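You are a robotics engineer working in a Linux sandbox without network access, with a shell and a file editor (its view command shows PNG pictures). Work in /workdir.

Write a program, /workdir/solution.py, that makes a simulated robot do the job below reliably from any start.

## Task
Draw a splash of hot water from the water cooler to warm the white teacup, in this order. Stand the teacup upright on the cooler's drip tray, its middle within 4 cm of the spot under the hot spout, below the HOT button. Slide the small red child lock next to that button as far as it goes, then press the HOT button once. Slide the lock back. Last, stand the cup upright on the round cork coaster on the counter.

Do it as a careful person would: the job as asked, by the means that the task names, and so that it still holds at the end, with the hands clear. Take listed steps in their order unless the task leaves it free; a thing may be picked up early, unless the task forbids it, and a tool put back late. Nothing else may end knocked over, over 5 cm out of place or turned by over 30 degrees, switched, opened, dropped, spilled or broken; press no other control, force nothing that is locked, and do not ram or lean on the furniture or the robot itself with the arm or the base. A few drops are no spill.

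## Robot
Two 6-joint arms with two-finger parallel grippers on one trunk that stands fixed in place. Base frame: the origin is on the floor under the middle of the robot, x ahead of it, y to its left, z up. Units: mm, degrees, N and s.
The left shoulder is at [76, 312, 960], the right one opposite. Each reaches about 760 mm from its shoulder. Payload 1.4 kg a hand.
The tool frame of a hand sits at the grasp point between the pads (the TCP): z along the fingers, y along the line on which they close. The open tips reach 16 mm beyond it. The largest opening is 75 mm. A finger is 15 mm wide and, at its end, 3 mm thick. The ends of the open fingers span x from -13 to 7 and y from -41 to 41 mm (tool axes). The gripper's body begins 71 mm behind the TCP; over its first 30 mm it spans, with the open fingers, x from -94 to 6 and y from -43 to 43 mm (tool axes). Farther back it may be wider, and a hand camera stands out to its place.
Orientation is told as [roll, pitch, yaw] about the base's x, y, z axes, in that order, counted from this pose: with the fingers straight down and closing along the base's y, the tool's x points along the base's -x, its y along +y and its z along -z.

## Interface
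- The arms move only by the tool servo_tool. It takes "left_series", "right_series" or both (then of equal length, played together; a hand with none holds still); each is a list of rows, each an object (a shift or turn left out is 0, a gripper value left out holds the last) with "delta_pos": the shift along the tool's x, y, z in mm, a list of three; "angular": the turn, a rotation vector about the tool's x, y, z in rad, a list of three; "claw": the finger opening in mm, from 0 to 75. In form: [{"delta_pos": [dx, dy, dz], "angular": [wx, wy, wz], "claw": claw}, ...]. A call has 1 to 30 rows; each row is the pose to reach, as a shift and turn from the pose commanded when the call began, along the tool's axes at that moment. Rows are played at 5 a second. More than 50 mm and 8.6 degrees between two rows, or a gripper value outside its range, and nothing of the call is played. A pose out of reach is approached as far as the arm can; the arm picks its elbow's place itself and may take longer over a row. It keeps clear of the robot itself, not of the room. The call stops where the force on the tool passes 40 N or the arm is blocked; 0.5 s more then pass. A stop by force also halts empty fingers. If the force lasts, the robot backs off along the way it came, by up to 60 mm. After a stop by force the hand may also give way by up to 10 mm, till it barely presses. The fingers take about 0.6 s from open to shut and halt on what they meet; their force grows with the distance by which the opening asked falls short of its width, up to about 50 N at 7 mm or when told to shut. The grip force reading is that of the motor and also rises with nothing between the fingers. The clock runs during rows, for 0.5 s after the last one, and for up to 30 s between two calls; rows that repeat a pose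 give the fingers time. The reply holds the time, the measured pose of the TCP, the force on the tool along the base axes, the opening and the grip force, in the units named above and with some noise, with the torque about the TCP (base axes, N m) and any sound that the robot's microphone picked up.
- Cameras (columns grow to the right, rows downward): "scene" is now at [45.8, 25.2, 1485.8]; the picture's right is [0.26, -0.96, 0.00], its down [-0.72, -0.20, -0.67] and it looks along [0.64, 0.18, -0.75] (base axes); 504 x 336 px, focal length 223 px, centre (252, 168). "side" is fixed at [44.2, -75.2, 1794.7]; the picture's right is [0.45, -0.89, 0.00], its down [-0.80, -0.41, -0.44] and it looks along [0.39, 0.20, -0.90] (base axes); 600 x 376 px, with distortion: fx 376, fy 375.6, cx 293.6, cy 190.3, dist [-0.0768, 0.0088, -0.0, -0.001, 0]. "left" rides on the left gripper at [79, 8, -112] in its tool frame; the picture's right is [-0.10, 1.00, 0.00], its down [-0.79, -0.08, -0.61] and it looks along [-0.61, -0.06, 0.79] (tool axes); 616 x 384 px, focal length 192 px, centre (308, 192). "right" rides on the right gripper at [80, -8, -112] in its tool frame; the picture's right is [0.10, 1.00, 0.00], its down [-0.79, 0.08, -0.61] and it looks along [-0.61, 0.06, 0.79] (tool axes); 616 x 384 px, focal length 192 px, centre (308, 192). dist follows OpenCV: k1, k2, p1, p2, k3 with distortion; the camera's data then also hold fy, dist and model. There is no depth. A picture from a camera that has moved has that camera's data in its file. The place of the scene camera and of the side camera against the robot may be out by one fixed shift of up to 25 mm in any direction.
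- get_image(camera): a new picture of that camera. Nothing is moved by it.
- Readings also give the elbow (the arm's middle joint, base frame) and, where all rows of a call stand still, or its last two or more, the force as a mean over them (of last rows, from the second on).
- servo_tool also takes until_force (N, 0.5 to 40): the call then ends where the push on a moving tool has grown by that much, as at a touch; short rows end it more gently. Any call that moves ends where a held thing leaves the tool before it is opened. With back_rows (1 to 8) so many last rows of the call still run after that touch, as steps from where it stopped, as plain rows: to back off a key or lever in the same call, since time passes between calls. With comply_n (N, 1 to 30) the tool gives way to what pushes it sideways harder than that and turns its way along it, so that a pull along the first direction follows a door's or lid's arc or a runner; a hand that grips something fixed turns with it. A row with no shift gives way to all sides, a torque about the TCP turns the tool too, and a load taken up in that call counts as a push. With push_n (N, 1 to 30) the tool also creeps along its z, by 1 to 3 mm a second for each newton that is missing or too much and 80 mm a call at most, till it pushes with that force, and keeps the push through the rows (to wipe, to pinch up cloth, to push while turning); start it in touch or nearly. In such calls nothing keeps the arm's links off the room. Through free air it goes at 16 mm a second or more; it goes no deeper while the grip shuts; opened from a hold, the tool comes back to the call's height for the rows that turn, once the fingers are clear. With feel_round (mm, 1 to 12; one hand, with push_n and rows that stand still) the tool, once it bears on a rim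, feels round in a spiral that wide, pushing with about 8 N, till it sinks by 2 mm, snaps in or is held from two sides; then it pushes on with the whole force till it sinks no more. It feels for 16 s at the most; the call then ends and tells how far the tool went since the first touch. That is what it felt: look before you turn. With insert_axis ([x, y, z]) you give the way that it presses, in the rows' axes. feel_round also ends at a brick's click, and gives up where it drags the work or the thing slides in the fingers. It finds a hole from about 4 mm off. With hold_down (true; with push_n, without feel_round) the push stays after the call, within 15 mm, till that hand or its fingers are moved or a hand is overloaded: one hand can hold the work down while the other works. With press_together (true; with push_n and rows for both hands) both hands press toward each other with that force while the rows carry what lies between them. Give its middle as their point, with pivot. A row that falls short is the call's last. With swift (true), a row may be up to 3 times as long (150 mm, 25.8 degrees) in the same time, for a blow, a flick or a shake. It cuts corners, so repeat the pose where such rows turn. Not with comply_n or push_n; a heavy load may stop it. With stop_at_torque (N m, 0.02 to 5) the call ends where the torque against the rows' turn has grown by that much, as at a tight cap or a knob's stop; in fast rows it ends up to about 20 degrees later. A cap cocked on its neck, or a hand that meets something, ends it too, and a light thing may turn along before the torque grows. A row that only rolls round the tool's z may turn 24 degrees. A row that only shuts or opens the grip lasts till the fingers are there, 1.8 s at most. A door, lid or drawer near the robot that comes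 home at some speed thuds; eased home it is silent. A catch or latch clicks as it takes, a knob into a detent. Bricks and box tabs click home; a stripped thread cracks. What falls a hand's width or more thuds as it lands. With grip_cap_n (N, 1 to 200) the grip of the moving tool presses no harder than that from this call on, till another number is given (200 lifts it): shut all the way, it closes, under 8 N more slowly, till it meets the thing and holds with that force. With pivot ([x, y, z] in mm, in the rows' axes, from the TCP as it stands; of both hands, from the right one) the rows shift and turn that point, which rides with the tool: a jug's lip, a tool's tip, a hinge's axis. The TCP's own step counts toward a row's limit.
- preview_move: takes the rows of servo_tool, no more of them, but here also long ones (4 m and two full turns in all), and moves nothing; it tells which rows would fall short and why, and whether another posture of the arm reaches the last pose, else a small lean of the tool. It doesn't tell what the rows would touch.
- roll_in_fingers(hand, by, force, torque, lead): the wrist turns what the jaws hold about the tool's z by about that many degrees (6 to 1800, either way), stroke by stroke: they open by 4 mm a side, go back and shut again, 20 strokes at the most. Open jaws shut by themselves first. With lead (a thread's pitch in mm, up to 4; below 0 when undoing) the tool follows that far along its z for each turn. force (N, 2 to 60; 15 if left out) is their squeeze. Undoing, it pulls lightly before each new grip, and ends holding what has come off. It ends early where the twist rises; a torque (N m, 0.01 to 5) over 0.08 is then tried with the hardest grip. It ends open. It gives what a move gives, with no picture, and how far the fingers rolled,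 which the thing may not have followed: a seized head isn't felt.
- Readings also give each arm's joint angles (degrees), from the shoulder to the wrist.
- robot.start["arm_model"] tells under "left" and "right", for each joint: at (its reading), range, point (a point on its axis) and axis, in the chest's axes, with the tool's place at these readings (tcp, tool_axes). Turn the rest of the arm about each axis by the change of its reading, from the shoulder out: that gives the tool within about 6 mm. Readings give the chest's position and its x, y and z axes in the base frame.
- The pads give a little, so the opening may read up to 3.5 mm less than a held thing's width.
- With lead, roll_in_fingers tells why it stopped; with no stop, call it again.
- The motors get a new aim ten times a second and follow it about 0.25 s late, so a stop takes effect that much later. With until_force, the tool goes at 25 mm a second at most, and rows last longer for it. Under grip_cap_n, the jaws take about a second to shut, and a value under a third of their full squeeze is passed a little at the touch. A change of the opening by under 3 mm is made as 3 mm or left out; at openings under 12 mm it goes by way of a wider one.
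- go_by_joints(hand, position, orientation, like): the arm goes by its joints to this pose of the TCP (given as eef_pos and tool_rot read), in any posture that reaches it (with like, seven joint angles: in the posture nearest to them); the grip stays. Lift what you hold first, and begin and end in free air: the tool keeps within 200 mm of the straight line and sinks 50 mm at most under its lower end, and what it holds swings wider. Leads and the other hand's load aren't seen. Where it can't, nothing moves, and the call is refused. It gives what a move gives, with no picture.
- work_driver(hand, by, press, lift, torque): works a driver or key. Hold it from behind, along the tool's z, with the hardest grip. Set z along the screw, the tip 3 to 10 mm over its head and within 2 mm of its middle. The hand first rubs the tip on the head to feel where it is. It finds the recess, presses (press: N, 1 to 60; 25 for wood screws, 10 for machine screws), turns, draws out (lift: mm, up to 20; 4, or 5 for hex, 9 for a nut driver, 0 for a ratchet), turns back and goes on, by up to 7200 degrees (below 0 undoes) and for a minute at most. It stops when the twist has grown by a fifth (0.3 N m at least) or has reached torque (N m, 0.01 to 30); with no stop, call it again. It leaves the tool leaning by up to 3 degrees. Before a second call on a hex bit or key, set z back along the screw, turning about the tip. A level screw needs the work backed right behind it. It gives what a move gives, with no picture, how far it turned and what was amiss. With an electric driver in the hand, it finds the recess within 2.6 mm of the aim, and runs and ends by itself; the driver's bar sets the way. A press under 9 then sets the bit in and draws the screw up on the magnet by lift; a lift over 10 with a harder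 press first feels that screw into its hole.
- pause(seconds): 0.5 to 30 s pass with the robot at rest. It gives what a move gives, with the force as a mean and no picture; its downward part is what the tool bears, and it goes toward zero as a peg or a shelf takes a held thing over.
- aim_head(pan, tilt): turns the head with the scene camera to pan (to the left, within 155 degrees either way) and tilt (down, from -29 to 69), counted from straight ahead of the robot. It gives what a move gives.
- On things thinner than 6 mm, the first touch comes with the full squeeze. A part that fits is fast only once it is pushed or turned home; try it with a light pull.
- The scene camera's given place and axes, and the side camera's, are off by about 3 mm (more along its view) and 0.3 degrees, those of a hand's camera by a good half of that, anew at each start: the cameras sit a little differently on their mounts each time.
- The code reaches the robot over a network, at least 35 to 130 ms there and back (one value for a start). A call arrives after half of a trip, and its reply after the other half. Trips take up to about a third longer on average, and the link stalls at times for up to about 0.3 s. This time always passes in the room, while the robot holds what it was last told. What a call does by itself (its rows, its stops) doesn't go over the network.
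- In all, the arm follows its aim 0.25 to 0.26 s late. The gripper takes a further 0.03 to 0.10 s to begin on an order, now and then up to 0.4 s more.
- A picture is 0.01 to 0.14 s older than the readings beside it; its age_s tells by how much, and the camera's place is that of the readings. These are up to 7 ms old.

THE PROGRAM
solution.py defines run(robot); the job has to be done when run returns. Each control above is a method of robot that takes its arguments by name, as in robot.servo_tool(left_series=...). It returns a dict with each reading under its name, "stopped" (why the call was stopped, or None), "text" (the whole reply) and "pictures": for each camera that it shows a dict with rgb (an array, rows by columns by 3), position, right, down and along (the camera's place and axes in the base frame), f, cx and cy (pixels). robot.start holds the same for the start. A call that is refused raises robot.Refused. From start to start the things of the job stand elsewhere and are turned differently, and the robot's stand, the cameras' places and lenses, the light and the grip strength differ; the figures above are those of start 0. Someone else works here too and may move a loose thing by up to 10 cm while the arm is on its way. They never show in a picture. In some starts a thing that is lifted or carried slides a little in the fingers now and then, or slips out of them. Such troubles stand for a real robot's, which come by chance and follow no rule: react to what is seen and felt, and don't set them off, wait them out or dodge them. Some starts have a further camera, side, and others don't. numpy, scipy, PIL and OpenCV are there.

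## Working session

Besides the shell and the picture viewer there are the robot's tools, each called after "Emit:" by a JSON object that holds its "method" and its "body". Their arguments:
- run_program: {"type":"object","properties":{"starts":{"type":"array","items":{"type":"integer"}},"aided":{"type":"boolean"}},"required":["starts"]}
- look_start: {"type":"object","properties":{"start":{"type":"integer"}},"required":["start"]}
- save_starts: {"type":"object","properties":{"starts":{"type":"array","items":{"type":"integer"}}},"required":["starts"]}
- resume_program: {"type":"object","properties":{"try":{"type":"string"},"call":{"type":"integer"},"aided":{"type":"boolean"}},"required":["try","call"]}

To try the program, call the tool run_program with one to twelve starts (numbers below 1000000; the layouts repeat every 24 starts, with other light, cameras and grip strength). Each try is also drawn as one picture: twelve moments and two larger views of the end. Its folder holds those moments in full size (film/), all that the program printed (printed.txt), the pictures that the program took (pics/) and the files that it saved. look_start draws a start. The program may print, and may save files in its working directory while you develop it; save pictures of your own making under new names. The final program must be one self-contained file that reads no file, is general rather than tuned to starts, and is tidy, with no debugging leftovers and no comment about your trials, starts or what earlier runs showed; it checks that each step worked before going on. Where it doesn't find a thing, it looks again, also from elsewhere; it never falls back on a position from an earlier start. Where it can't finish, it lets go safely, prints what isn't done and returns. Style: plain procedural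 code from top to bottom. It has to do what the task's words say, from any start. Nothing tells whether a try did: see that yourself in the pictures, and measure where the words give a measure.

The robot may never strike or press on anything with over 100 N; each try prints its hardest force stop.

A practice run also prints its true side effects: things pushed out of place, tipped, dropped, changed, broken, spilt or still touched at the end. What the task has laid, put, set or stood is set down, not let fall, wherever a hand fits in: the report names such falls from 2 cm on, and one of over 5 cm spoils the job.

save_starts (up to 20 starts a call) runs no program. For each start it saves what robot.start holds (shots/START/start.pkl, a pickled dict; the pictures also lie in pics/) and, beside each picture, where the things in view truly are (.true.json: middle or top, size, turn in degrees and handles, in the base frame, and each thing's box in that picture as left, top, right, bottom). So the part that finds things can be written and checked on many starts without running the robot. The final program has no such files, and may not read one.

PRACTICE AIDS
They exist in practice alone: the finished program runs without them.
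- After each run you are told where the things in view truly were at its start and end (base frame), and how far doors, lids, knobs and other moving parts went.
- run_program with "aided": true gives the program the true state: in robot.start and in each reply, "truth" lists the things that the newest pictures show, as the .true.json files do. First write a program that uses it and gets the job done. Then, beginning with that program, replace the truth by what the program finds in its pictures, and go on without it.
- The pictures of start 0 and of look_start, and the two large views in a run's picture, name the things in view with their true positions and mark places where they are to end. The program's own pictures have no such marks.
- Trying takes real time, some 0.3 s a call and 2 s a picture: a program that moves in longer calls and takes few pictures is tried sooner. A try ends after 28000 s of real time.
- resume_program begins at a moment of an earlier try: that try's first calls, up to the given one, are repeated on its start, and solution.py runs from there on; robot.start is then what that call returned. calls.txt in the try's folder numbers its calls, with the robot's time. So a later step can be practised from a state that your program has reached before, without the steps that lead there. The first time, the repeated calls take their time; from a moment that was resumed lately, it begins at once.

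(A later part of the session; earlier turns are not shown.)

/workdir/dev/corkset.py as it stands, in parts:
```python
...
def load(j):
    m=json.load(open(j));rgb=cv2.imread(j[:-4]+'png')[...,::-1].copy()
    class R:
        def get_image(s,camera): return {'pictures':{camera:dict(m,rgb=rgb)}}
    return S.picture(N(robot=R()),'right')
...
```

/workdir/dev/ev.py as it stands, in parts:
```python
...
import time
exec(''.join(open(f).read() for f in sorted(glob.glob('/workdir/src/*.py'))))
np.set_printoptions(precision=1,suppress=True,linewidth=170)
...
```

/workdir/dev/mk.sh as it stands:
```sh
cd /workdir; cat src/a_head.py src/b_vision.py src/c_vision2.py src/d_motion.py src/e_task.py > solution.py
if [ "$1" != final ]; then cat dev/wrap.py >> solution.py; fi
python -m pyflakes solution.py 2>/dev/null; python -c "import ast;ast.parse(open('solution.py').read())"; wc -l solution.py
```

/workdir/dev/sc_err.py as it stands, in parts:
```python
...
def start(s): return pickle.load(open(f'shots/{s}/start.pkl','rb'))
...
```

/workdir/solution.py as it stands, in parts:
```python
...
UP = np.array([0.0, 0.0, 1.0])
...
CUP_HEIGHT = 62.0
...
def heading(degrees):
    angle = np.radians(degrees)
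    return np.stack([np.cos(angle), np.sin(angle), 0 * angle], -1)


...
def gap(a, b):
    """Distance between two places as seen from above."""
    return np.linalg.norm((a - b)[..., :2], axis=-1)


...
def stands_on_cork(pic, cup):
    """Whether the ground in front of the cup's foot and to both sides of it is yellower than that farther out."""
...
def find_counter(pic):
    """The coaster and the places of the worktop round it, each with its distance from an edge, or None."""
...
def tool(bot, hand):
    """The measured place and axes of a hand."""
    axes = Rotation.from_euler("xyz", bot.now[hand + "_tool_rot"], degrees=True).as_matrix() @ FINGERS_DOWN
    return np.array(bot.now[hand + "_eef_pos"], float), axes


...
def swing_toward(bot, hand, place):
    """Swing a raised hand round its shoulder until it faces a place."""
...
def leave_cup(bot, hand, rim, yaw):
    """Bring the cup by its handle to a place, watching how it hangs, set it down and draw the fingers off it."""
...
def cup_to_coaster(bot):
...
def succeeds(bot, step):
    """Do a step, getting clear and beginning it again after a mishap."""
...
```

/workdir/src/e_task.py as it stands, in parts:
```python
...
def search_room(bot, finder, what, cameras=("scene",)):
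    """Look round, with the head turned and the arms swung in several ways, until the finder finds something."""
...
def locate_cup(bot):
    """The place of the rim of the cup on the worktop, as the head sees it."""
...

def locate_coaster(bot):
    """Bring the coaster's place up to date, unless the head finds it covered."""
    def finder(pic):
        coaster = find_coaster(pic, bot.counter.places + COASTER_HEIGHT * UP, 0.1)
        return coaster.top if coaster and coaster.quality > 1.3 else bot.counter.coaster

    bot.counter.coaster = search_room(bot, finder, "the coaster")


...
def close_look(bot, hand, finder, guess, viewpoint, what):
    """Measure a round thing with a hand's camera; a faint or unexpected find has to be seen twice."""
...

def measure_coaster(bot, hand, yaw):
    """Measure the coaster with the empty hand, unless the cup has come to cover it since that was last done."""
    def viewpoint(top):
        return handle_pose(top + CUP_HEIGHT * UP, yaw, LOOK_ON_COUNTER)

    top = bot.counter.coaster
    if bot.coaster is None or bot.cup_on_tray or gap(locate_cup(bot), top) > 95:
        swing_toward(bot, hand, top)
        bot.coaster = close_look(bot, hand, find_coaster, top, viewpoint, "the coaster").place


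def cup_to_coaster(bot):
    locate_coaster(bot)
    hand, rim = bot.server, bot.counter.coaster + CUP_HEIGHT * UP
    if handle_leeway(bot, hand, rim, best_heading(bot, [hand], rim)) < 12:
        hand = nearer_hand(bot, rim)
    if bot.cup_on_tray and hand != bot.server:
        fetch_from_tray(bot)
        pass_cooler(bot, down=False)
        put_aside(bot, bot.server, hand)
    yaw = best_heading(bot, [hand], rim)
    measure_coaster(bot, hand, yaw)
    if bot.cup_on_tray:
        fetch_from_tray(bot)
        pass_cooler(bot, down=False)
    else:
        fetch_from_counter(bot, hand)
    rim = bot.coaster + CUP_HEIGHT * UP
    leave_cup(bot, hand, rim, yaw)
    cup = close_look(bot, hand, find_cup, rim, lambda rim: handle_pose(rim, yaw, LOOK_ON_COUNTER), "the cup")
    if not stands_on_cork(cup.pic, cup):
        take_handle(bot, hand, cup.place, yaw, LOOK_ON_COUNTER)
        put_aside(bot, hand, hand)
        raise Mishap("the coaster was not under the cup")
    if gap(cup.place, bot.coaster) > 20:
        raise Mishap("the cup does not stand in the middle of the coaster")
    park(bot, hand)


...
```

Emit:
{"method": "run_program", "body": {"starts": [1049,1050,1056], "aided": true}}

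```text
start 1049: the program ran to its end; ended at 370 s after 299 calls; force stops 0; side effects: none; picture: runs/041_start1049/film.png
truly, at the start (base frame, mm): teacup middle [495.0, 205.0, 941.0], turned 102.0 degrees; tray under the hot spout top [585.0, -230.0, 600.0], turned -90.0 degrees; water cooler child lock middle [512.0, -165.0, 900.0], slid to -0.0 (shut 0.0, open 22.0); water cooler hot button middle [516.0, -230.0, 900.0], slid to -0.0 (shut 0.0, open 3.0); cork coaster middle [492.0, 342.0, 913.0], turned -167.0 degrees; water cooler cold button middle [516.0, -350.0, 900.0], slid to -0.0 (shut 0.0, open 3.0); water bill envelope middle [464.0, 550.0, 911.0], turned 20.0 degrees; power bill envelope middle [494.0, 570.0, 914.0], turned -10.0 degrees; dishwasher start button middle [316.0, 681.0, 815.0], slid to -0.0 (shut 0.0, open 3.0); dishwasher cancel button middle [316.0, 751.0, 815.0], slid to -0.0 (shut 0.0, open 3.0); end cabinet drawer middle [518.0, 379.0, 776.0], slid to 0.0 (shut 0.0, open 420.0); empty five-gallon jug middle [690.0, -300.0, 1242.0], turned 0.0 degrees
truly, at the end (base frame, mm): teacup middle [491.0, 348.0, 947.0], turned -175.0 degrees; tray under the hot spout top [585.0, -230.0, 600.0], turned -90.0 degrees; water cooler child lock middle [512.0, -165.0, 900.0], slid to -0.0 (shut 0.0, open 22.0); water cooler hot button middle [516.0, -230.0, 900.0], slid to -0.0 (shut 0.0, open 3.0); cork coaster middle [492.0, 342.0, 913.0], turned -167.0 degrees; water bill envelope middle [464.0, 550.0, 911.0], turned 20.0 degrees; dishwasher start button middle [316.0, 681.0, 815.0], slid to -0.0 (shut 0.0, open 3.0); power bill envelope middle [494.0, 570.0, 914.0], turned -10.0 degrees; dishwasher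 cancel button middle [316.0, 751.0, 815.0], slid to -0.0 (shut 0.0, open 3.0); water cooler cold button middle [516.0, -350.0, 900.0], slid to -0.0 (shut 0.0, open 3.0); end cabinet drawer middle [518.0, 379.0, 776.0], slid to 0.0 (shut 0.0, open 420.0)
truly, parts that move: water cooler child lock slides from 0 (shut) to 22 (open) mm: -0 at the start, -0 to 22 on the way, -0 at the end; water cooler hot button slides from 0 (shut) to 3 (open) mm: -0 at the start, -0 to 3 on the way, -0 at the end; water cooler cold button slides from 0 (shut) to 3 (open) mm: -0 at the start, -0 to -0 on the way, -0 at the end; dishwasher start button slides from 0 (shut) to 3 (open) mm: -0 at the start, -0 to -0 on the way, -0 at the end; dishwasher cancel button slides from 0 (shut) to 3 (open) mm: -0 at the start, -0 to -0 on the way, -0 at the end; end cabinet drawer slides from 0 (shut) to 420 (open) mm: 0 at the start, 0 to 0 on the way, 0 at the end; water cooler door turns from 0 (shut) to 100 (open) degrees: 0 at the start, 0 to 0 on the way, 0 at the end
Done: the cup stands on the coaster with its splash of hot water.

start 1050: the program ran to its end; ended at 346 s after 294 calls; force stops 0; side effects: none; picture: runs/041_start1050/film.png
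truly, at the start (base frame, mm): teacup middle [556.0, 256.0, 941.0], turned 176.0 degrees; tray under the hot spout top [585.0, -180.0, 600.0], turned -90.0 degrees; water cooler child lock middle [512.0, -115.0, 900.0], slid to -0.0 (shut 0.0, open 22.0); water cooler hot button middle [516.0, -180.0, 900.0], slid to -0.0 (shut 0.0, open 3.0); cork coaster middle [535.0, 425.0, 913.0], turned 35.0 degrees; water cooler cold button middle [516.0, -300.0, 900.0], slid to -0.0 (shut 0.0, open 3.0); dishwasher start button middle [316.0, 731.0, 815.0], slid to -0.0 (shut 0.0, open 3.0); water bill envelope middle [551.0, 600.0, 911.0], turned 20.0 degrees; end cabinet drawer middle [518.0, 429.0, 776.0], slid to 0.0 (shut 0.0, open 420.0); power bill envelope middle [581.0, 620.0, 914.0], turned -10.0 degrees; dishwasher cancel button middle [316.0, 801.0, 815.0], slid to -0.0 (shut 0.0, open 3.0); empty five-gallon jug middle [690.0, -250.0, 1242.0], turned 0.0 degrees
truly, at the end (base frame, mm): teacup middle [526.0, 426.0, 947.0], turned -167.0 degrees; tray under the hot spout top [585.0, -180.0, 600.0], turned -90.0 degrees; water cooler child lock middle [512.0, -115.0, 900.0], slid to -0.0 (shut 0.0, open 22.0); water cooler hot button middle [516.0, -180.0, 900.0], slid to -0.0 (shut 0.0, open 3.0); cork coaster middle [535.0, 425.0, 913.0], turned 35.0 degrees; dishwasher start button middle [316.0, 731.0, 815.0], slid to -0.0 (shut 0.0, open 3.0); water bill envelope middle [551.0, 600.0, 911.0], turned 20.0 degrees; water cooler cold button middle [516.0, -300.0, 900.0], slid to -0.0 (shut 0.0, open 3.0); power bill envelope middle [581.0, 620.0, 914.0], turned -10.0 degrees; end cabinet drawer middle [518.0, 429.0, 776.0], slid to 0.0 (shut 0.0, open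 420.0)
truly, parts that move: water cooler child lock slides from 0 (shut) to 22 (open) mm: -0 at the start, -0 to 22 on the way, -0 at the end; water cooler hot button slides from 0 (shut) to 3 (open) mm: -0 at the start, -0 to 3 on the way, -0 at the end; water cooler cold button slides from 0 (shut) to 3 (open) mm: -0 at the start, -0 to -0 on the way, -0 at the end; dishwasher start button slides from 0 (shut) to 3 (open) mm: -0 at the start, -0 to -0 on the way, -0 at the end; end cabinet drawer slides from 0 (shut) to 420 (open) mm: 0 at the start, 0 to 0 on the way, 0 at the end; dishwasher cancel button slides from 0 (shut) to 3 (open) mm: -0 at the start, -0 to -0 on the way, -0 at the end; water cooler door turns from 0 (shut) to 100 (open) degrees: 0 at the start, 0 to 0 on the way, 0 at the end
Done: the cup stands on the coaster with its splash of hot water.

start 1056: the program ran to its end; ended at 336 s after 284 calls; force stops 0; side effects: none; picture: runs/041_start1056/film.png
truly, at the start (base frame, mm): teacup middle [387.0, 227.0, 941.0], turned -80.0 degrees; tray under the hot spout top [585.0, -230.0, 600.0], turned -90.0 degrees; water cooler child lock middle [512.0, -165.0, 900.0], slid to -0.0 (shut 0.0, open 22.0); water cooler hot button middle [516.0, -230.0, 900.0], slid to -0.0 (shut 0.0, open 3.0); cork coaster middle [527.0, 378.0, 913.0], turned 36.0 degrees; water bill envelope middle [465.0, 550.0, 911.0], turned 20.0 degrees; power bill envelope middle [495.0, 570.0, 914.0], turned -10.0 degrees; dishwasher start button middle [316.0, 681.0, 815.0], slid to -0.0 (shut 0.0, open 3.0); dishwasher cancel button middle [316.0, 751.0, 815.0], slid to -0.0 (shut 0.0, open 3.0); end cabinet drawer middle [518.0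, 379.0, 776.0], slid to 0.0 (shut 0.0, open 420.0); empty five-gallon jug middle [690.0, -300.0, 1242.0], turned 0.0 degrees
truly, at the end (base frame, mm): teacup middle [520.0, 375.0, 947.0], turned -168.0 degrees; tray under the hot spout top [585.0, -230.0, 600.0], turned -90.0 degrees; water cooler child lock middle [512.0, -165.0, 900.0], slid to -0.0 (shut 0.0, open 22.0); water cooler hot button middle [516.0, -230.0, 900.0], slid to -0.0 (shut 0.0, open 3.0); cork coaster middle [527.0, 378.0, 913.0], turned 36.0 degrees; water bill envelope middle [465.0, 550.0, 911.0], turned 20.0 degrees; dishwasher start button middle [316.0, 681.0, 815.0], slid to -0.0 (shut 0.0, open 3.0); power bill envelope middle [495.0, 570.0, 914.0], turned -10.0 degrees; dishwasher cancel button middle [316.0, 751.0, 815.0], slid to -0.0 (shut 0.0, open 3.0); water cooler cold button middle [516.0, -350.0, 900.0], slid to -0.0 (shut 0.0, open 3.0); end cabinet drawer middle [518.0, 379.0, 776.0], slid to 0.0 (shut 0.0, open 420.0)
truly, parts that move: water cooler child lock slides from 0 (shut) to 22 (open) mm: -0 at the start, -0 to 22 on the way, -0 at the end; water cooler hot button slides from 0 (shut) to 3 (open) mm: -0 at the start, -0 to 3 on the way, -0 at the end; dishwasher start button slides from 0 (shut) to 3 (open) mm: -0 at the start, -0 to -0 on the way, -0 at the end; dishwasher cancel button slides from 0 (shut) to 3 (open) mm: -0 at the start, -0 to -0 on the way, -0 at the end; end cabinet drawer slides from 0 (shut) to 420 (open) mm: 0 at the start, 0 to 0 on the way, 0 at the end; water cooler cold button slides from 0 (shut) to 3 (open) mm: -0 at the start, -0 to -0 on the way, -0 at the end; water cooler door turns from 0 (shut) to 100 (open) degrees: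 0 at the start, 0 to 0 on the way, 0 at the end
Done: the cup stands on the coaster with its splash of hot water.
```

```bash
cd /workdir && cat > dev/mkprobe.py <<'E'
import sys,pickle,base64,zlib,glob,json,numpy as np
sys.path.insert(0,'dev')
from corkset import S,load
out={}
for s,hot in ((1056,(513,-230,900)),(1049,(513,-230,900))):
    pic=load(sorted(glob.glob(f'runs/037_start{s}/pics/0[2]*_scene.json'))[0]);pic['lean_doubt']=0.05
    c=S.find_counter(pic)
    out[s]=(c.coaster.tolist(),c.places.astype(int).tolist(),c.room.astype(int).tolist(),hot)
blob=base64.b64encode(zlib.compress(json.dumps(out).encode())).decode()
open('solution.py','w').write(open('dev/final_v3.py').read()+f'''

def run(robot):
    import base64, json, zlib
    data = json.loads(zlib.decompress(base64.b64decode("{blob}")))
    coaster, places, room, hot = data["1056" if robot.start["left_eef_pos"][0] > 390 else "1049"]
    bot = SimpleNamespace(robot=robot, now=dict(robot.start), attempt=0, server="right", hot=np.array(hot, float), facing=0.0,
                          counter=SimpleNamespace(coaster=np.array(coaster), places=np.array(places, float), room=np.array(room, float)),
                          coaster=np.array(coaster), rim_level={{"left": 970.0}}, cup_on_tray=False, clicked=False)
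    bot.now.setdefault("chest position", [0, 0, 960])
    here, axes = tool(bot, "left")
    bot.held = SimpleNamespace(hand="left", offset=axes.T @ (56 * heading(10) + 24 * UP), least_opening=3.5, trail=[])

    def step(bot):
        if bot.attempt == 0:
            leave_cup(bot, "left", bot.coaster + CUP_HEIGHT * UP, 10)
            raise SystemError("no reaction")
        cup_to_coaster(bot)
    print("succeeds:", succeeds(bot, step))
    raise SystemError("probe only")
''')
E
python dev/mkprobe.py && python -c "import ast;ast.parse(open('solution.py').read())"
```

```text
(no output)
```

Emit:
{"method": "resume_program", "body": {"try": "037_start1056", "call": 284, "aided": true}}

```text
start 1056: the program crashed; ended at 509 s after 142 calls; force stops 0; side effects: none; picture: runs/042_start1056/film.png
truly, at the start (base frame, mm): teacup middle [387.0, 227.0, 941.0], turned -80.0 degrees; tray under the hot spout top [585.0, -230.0, 600.0], turned -90.0 degrees; water cooler child lock middle [512.0, -165.0, 900.0], slid to -0.0 (shut 0.0, open 22.0); water cooler hot button middle [516.0, -230.0, 900.0], slid to -0.0 (shut 0.0, open 3.0); cork coaster middle [527.0, 378.0, 913.0], turned 36.0 degrees; water bill envelope middle [465.0, 550.0, 911.0], turned 20.0 degrees; power bill envelope middle [495.0, 570.0, 914.0], turned -10.0 degrees; dishwasher start button middle [316.0, 681.0, 815.0], slid to -0.0 (shut 0.0, open 3.0); dishwasher cancel button middle [316.0, 751.0, 815.0], slid to -0.0 (shut 0.0, open 3.0); end cabinet drawer middle [518.0, 379.0, 776.0], slid to 0.0 (shut 0.0, open 420.0); empty five-gallon jug middle [690.0, -300.0, 1242.0], turned 0.0 degrees
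truly, at the end (base frame, mm): teacup middle [523.0, 378.0, 947.0], turned -167.0 degrees; tray under the hot spout top [585.0, -230.0, 600.0], turned -90.0 degrees; water cooler child lock middle [512.0, -165.0, 900.0], slid to -0.0 (shut 0.0, open 22.0); water cooler hot button middle [516.0, -230.0, 900.0], slid to -0.0 (shut 0.0, open 3.0); cork coaster middle [527.0, 378.0, 913.0], turned 36.0 degrees; water bill envelope middle [465.0, 550.0, 911.0], turned 20.0 degrees; power bill envelope middle [495.0, 570.0, 914.0], turned -10.0 degrees; water cooler cold button middle [516.0, -350.0, 900.0], slid to -0.0 (shut 0.0, open 3.0); end cabinet drawer middle [518.0, 379.0, 776.0], slid to 0.0 (shut 0.0, open 420.0)
truly, parts that move: water cooler child lock slides from 0 (shut) to 22 (open) mm: -0 at the start, -0 to 22 on the way, -0 at the end; water cooler hot button slides from 0 (shut) to 3 (open) mm: -0 at the start, -0 to 3 on the way, -0 at the end; dishwasher start button slides from 0 (shut) to 3 (open) mm: -0 at the start, -0 to -0 on the way, -0 at the end; dishwasher cancel button slides from 0 (shut) to 3 (open) mm: -0 at the start, -0 to -0 on the way, -0 at the end; end cabinet drawer slides from 0 (shut) to 420 (open) mm: 0 at the start, 0 to 0 on the way, 0 at the end; water cooler door turns from 0 (shut) to 100 (open) degrees: 0 at the start, 0 to 0 on the way, 0 at the end; water cooler cold button slides from 0 (shut) to 3 (open) mm: -0 at the start, -0 to -0 on the way, -0 at the end
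Trouble: the cup swung down in the fingers.
Trouble: the left hand did not see the coaster.
Trouble: the left hand did not see the coaster.
succeeds: True
Traceback (most recent call last):
  File "solution.py", line 1130, in run
    raise SystemError("probe only")
SystemError: probe only
```

Emit:
{"method": "resume_program", "body": {"try": "037_start1049", "call": 285, "aided": true}}

```text
start 1049: the program crashed; ended at 452 s after 76 calls; force stops 0; side effects: none; picture: runs/043_start1049/film.png
truly, at the start (base frame, mm): teacup middle [495.0, 205.0, 941.0], turned 102.0 degrees; tray under the hot spout top [585.0, -230.0, 600.0], turned -90.0 degrees; water cooler child lock middle [512.0, -165.0, 900.0], slid to -0.0 (shut 0.0, open 22.0); water cooler hot button middle [516.0, -230.0, 900.0], slid to -0.0 (shut 0.0, open 3.0); cork coaster middle [492.0, 342.0, 913.0], turned -167.0 degrees; water cooler cold button middle [516.0, -350.0, 900.0], slid to -0.0 (shut 0.0, open 3.0); water bill envelope middle [464.0, 550.0, 911.0], turned 20.0 degrees; power bill envelope middle [494.0, 570.0, 914.0], turned -10.0 degrees; dishwasher start button middle [316.0, 681.0, 815.0], slid to -0.0 (shut 0.0, open 3.0); dishwasher cancel button middle [316.0, 751.0, 815.0], slid to -0.0 (shut 0.0, open 3.0); end cabinet drawer middle [518.0, 379.0, 776.0], slid to 0.0 (shut 0.0, open 420.0); empty five-gallon jug middle [690.0, -300.0, 1242.0], turned 0.0 degrees
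truly, at the end (base frame, mm): teacup middle [507.0, 357.0, 947.0], turned -174.0 degrees; tray under the hot spout top [585.0, -230.0, 600.0], turned -90.0 degrees; water cooler child lock middle [512.0, -165.0, 900.0], slid to -0.0 (shut 0.0, open 22.0); water cooler hot button middle [516.0, -230.0, 900.0], slid to -0.0 (shut 0.0, open 3.0); cork coaster middle [492.0, 342.0, 913.0], turned -168.0 degrees; water bill envelope middle [464.0, 550.0, 911.0], turned 20.0 degrees; power bill envelope middle [494.0, 570.0, 914.0], turned -10.0 degrees; water cooler cold button middle [516.0, -350.0, 900.0], slid to -0.0 (shut 0.0, open 3.0); end cabinet drawer middle [518.0, 379.0, 776.0], slid to 0.0 (shut 0.0, open 420.0)
truly, parts that move: water cooler child lock slides from 0 (shut) to 22 (open) mm: -0 at the start, -0 to 22 on the way, -0 at the end; water cooler hot button slides from 0 (shut) to 3 (open) mm: -0 at the start, -0 to 3 on the way, -0 at the end; water cooler cold button slides from 0 (shut) to 3 (open) mm: -0 at the start, -0 to -0 on the way, -0 at the end; dishwasher start button slides from 0 (shut) to 3 (open) mm: -0 at the start, -0 to -0 on the way, -0 at the end; dishwasher cancel button slides from 0 (shut) to 3 (open) mm: -0 at the start, -0 to -0 on the way, -0 at the end; end cabinet drawer slides from 0 (shut) to 420 (open) mm: 0 at the start, 0 to 0 on the way, 0 at the end; water cooler door turns from 0 (shut) to 100 (open) degrees: 0 at the start, 0 to 0 on the way, 0 at the end
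Trouble: the cup swung down in the fingers.
succeeds: True
Traceback (most recent call last):
  File "solution.py", line 1130, in run
    raise SystemError("probe only")
SystemError: probe only
```

```bash
cd /workdir && cp dev/final_v3.py solution.py
```

```text
(no output)
```

```bash
cd /workdir && python - <<'E'
p='src/e_task.py';s=open(p).read()
def rep(s,old,new):
    assert s.count(old)==1,old
    return s.replace(old,new)
s=rep(s,'''    """Measure the coaster with the empty hand, unless the cup has come to cover it since that was last done."""
''','''    """Measure the coaster with the empty hand."""
''')
s=rep(s,'''    top = bot.counter.coaster
    if bot.coaster is None or bot.cup_on_tray or gap(locate_cup(bot), top) > 95:
        swing_toward(bot, hand, top)
        bot.coaster = close_look(bot, hand, find_coaster, top, viewpoint, "the coaster").place
''','''    swing_toward(bot, hand, bot.counter.coaster)
    bot.coaster = close_look(bot, hand, find_coaster, bot.counter.coaster, viewpoint, "the coaster").place
''')
s=rep(s,'''    measure_coaster(bot, hand, yaw)
    if bot.cup_on_tray:
''','''    if bot.coaster is None:
        measure_coaster(bot, hand, yaw)
    if bot.cup_on_tray:
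''')
s=rep(s,'''    if not stands_on_cork(cup.pic, cup):
''','''    if not stands_on_cork(cup.pic, cup):
        bot.coaster = None
''')
open(p,'w').write(s)
import glob
for p in glob.glob('src/*.py'):
    s=open(p).read()
    if 'def locate_coaster' in s:
        s=rep(s,'''    """Bring the coaster's place up to date, unless the head finds it covered."""
''','''    """Bring the coaster's place up to date, unless the head finds it covered; if moved, it has to be measured anew."""
''')
        s=rep(s,'''    bot.counter.coaster = search_room(bot, finder, "the coaster")
''','''    top = search_room(bot, finder, "the coaster")
    if gap(top, bot.counter.coaster) > 25:
        bot.coaster = None
    bot.counter.coaster = top
''')
        open(p,'w').write(s)
E
sh dev/mk.sh final && awk 'length>120' solution.py | wc -l; diff dev/final_v3.py solution.py; cp solution.py dev/final_v4.py
```

```text
1113 solution.py
0
627c627
<     """Bring the coaster's place up to date, unless the head finds it covered."""
---
>     """Bring the coaster's place up to date, unless the head finds it covered; if moved, it has to be measured anew."""
632c632,635
<     bot.counter.coaster = search_room(bot, finder, "the coaster")
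---
>     top = search_room(bot, finder, "the coaster")
>     if gap(top, bot.counter.coaster) > 25:
>         bot.coaster = None
>     bot.counter.coaster = top
941c944
<     """Measure the coaster with the empty hand, unless the cup has come to cover it since that was last done."""
---
>     """Measure the coaster with the empty hand."""
945,948c948,949
<     top = bot.counter.coaster
<     if bot.coaster is None or bot.cup_on_tray or gap(locate_cup(bot), top) > 95:
<         swing_toward(bot, hand, top)
<         bot.coaster = close_look(bot, hand, find_coaster, top, viewpoint, "the coaster").place
---
>     swing_toward(bot, hand, bot.counter.coaster)
>     bot.coaster = close_look(bot, hand, find_coaster, bot.counter.coaster, viewpoint, "the coaster").place
961c962,963
<     measure_coaster(bot, hand, yaw)
---
>     if bot.coaster is None:
>         measure_coaster(bot, hand, yaw)
970a973
>         bot.coaster = None
```

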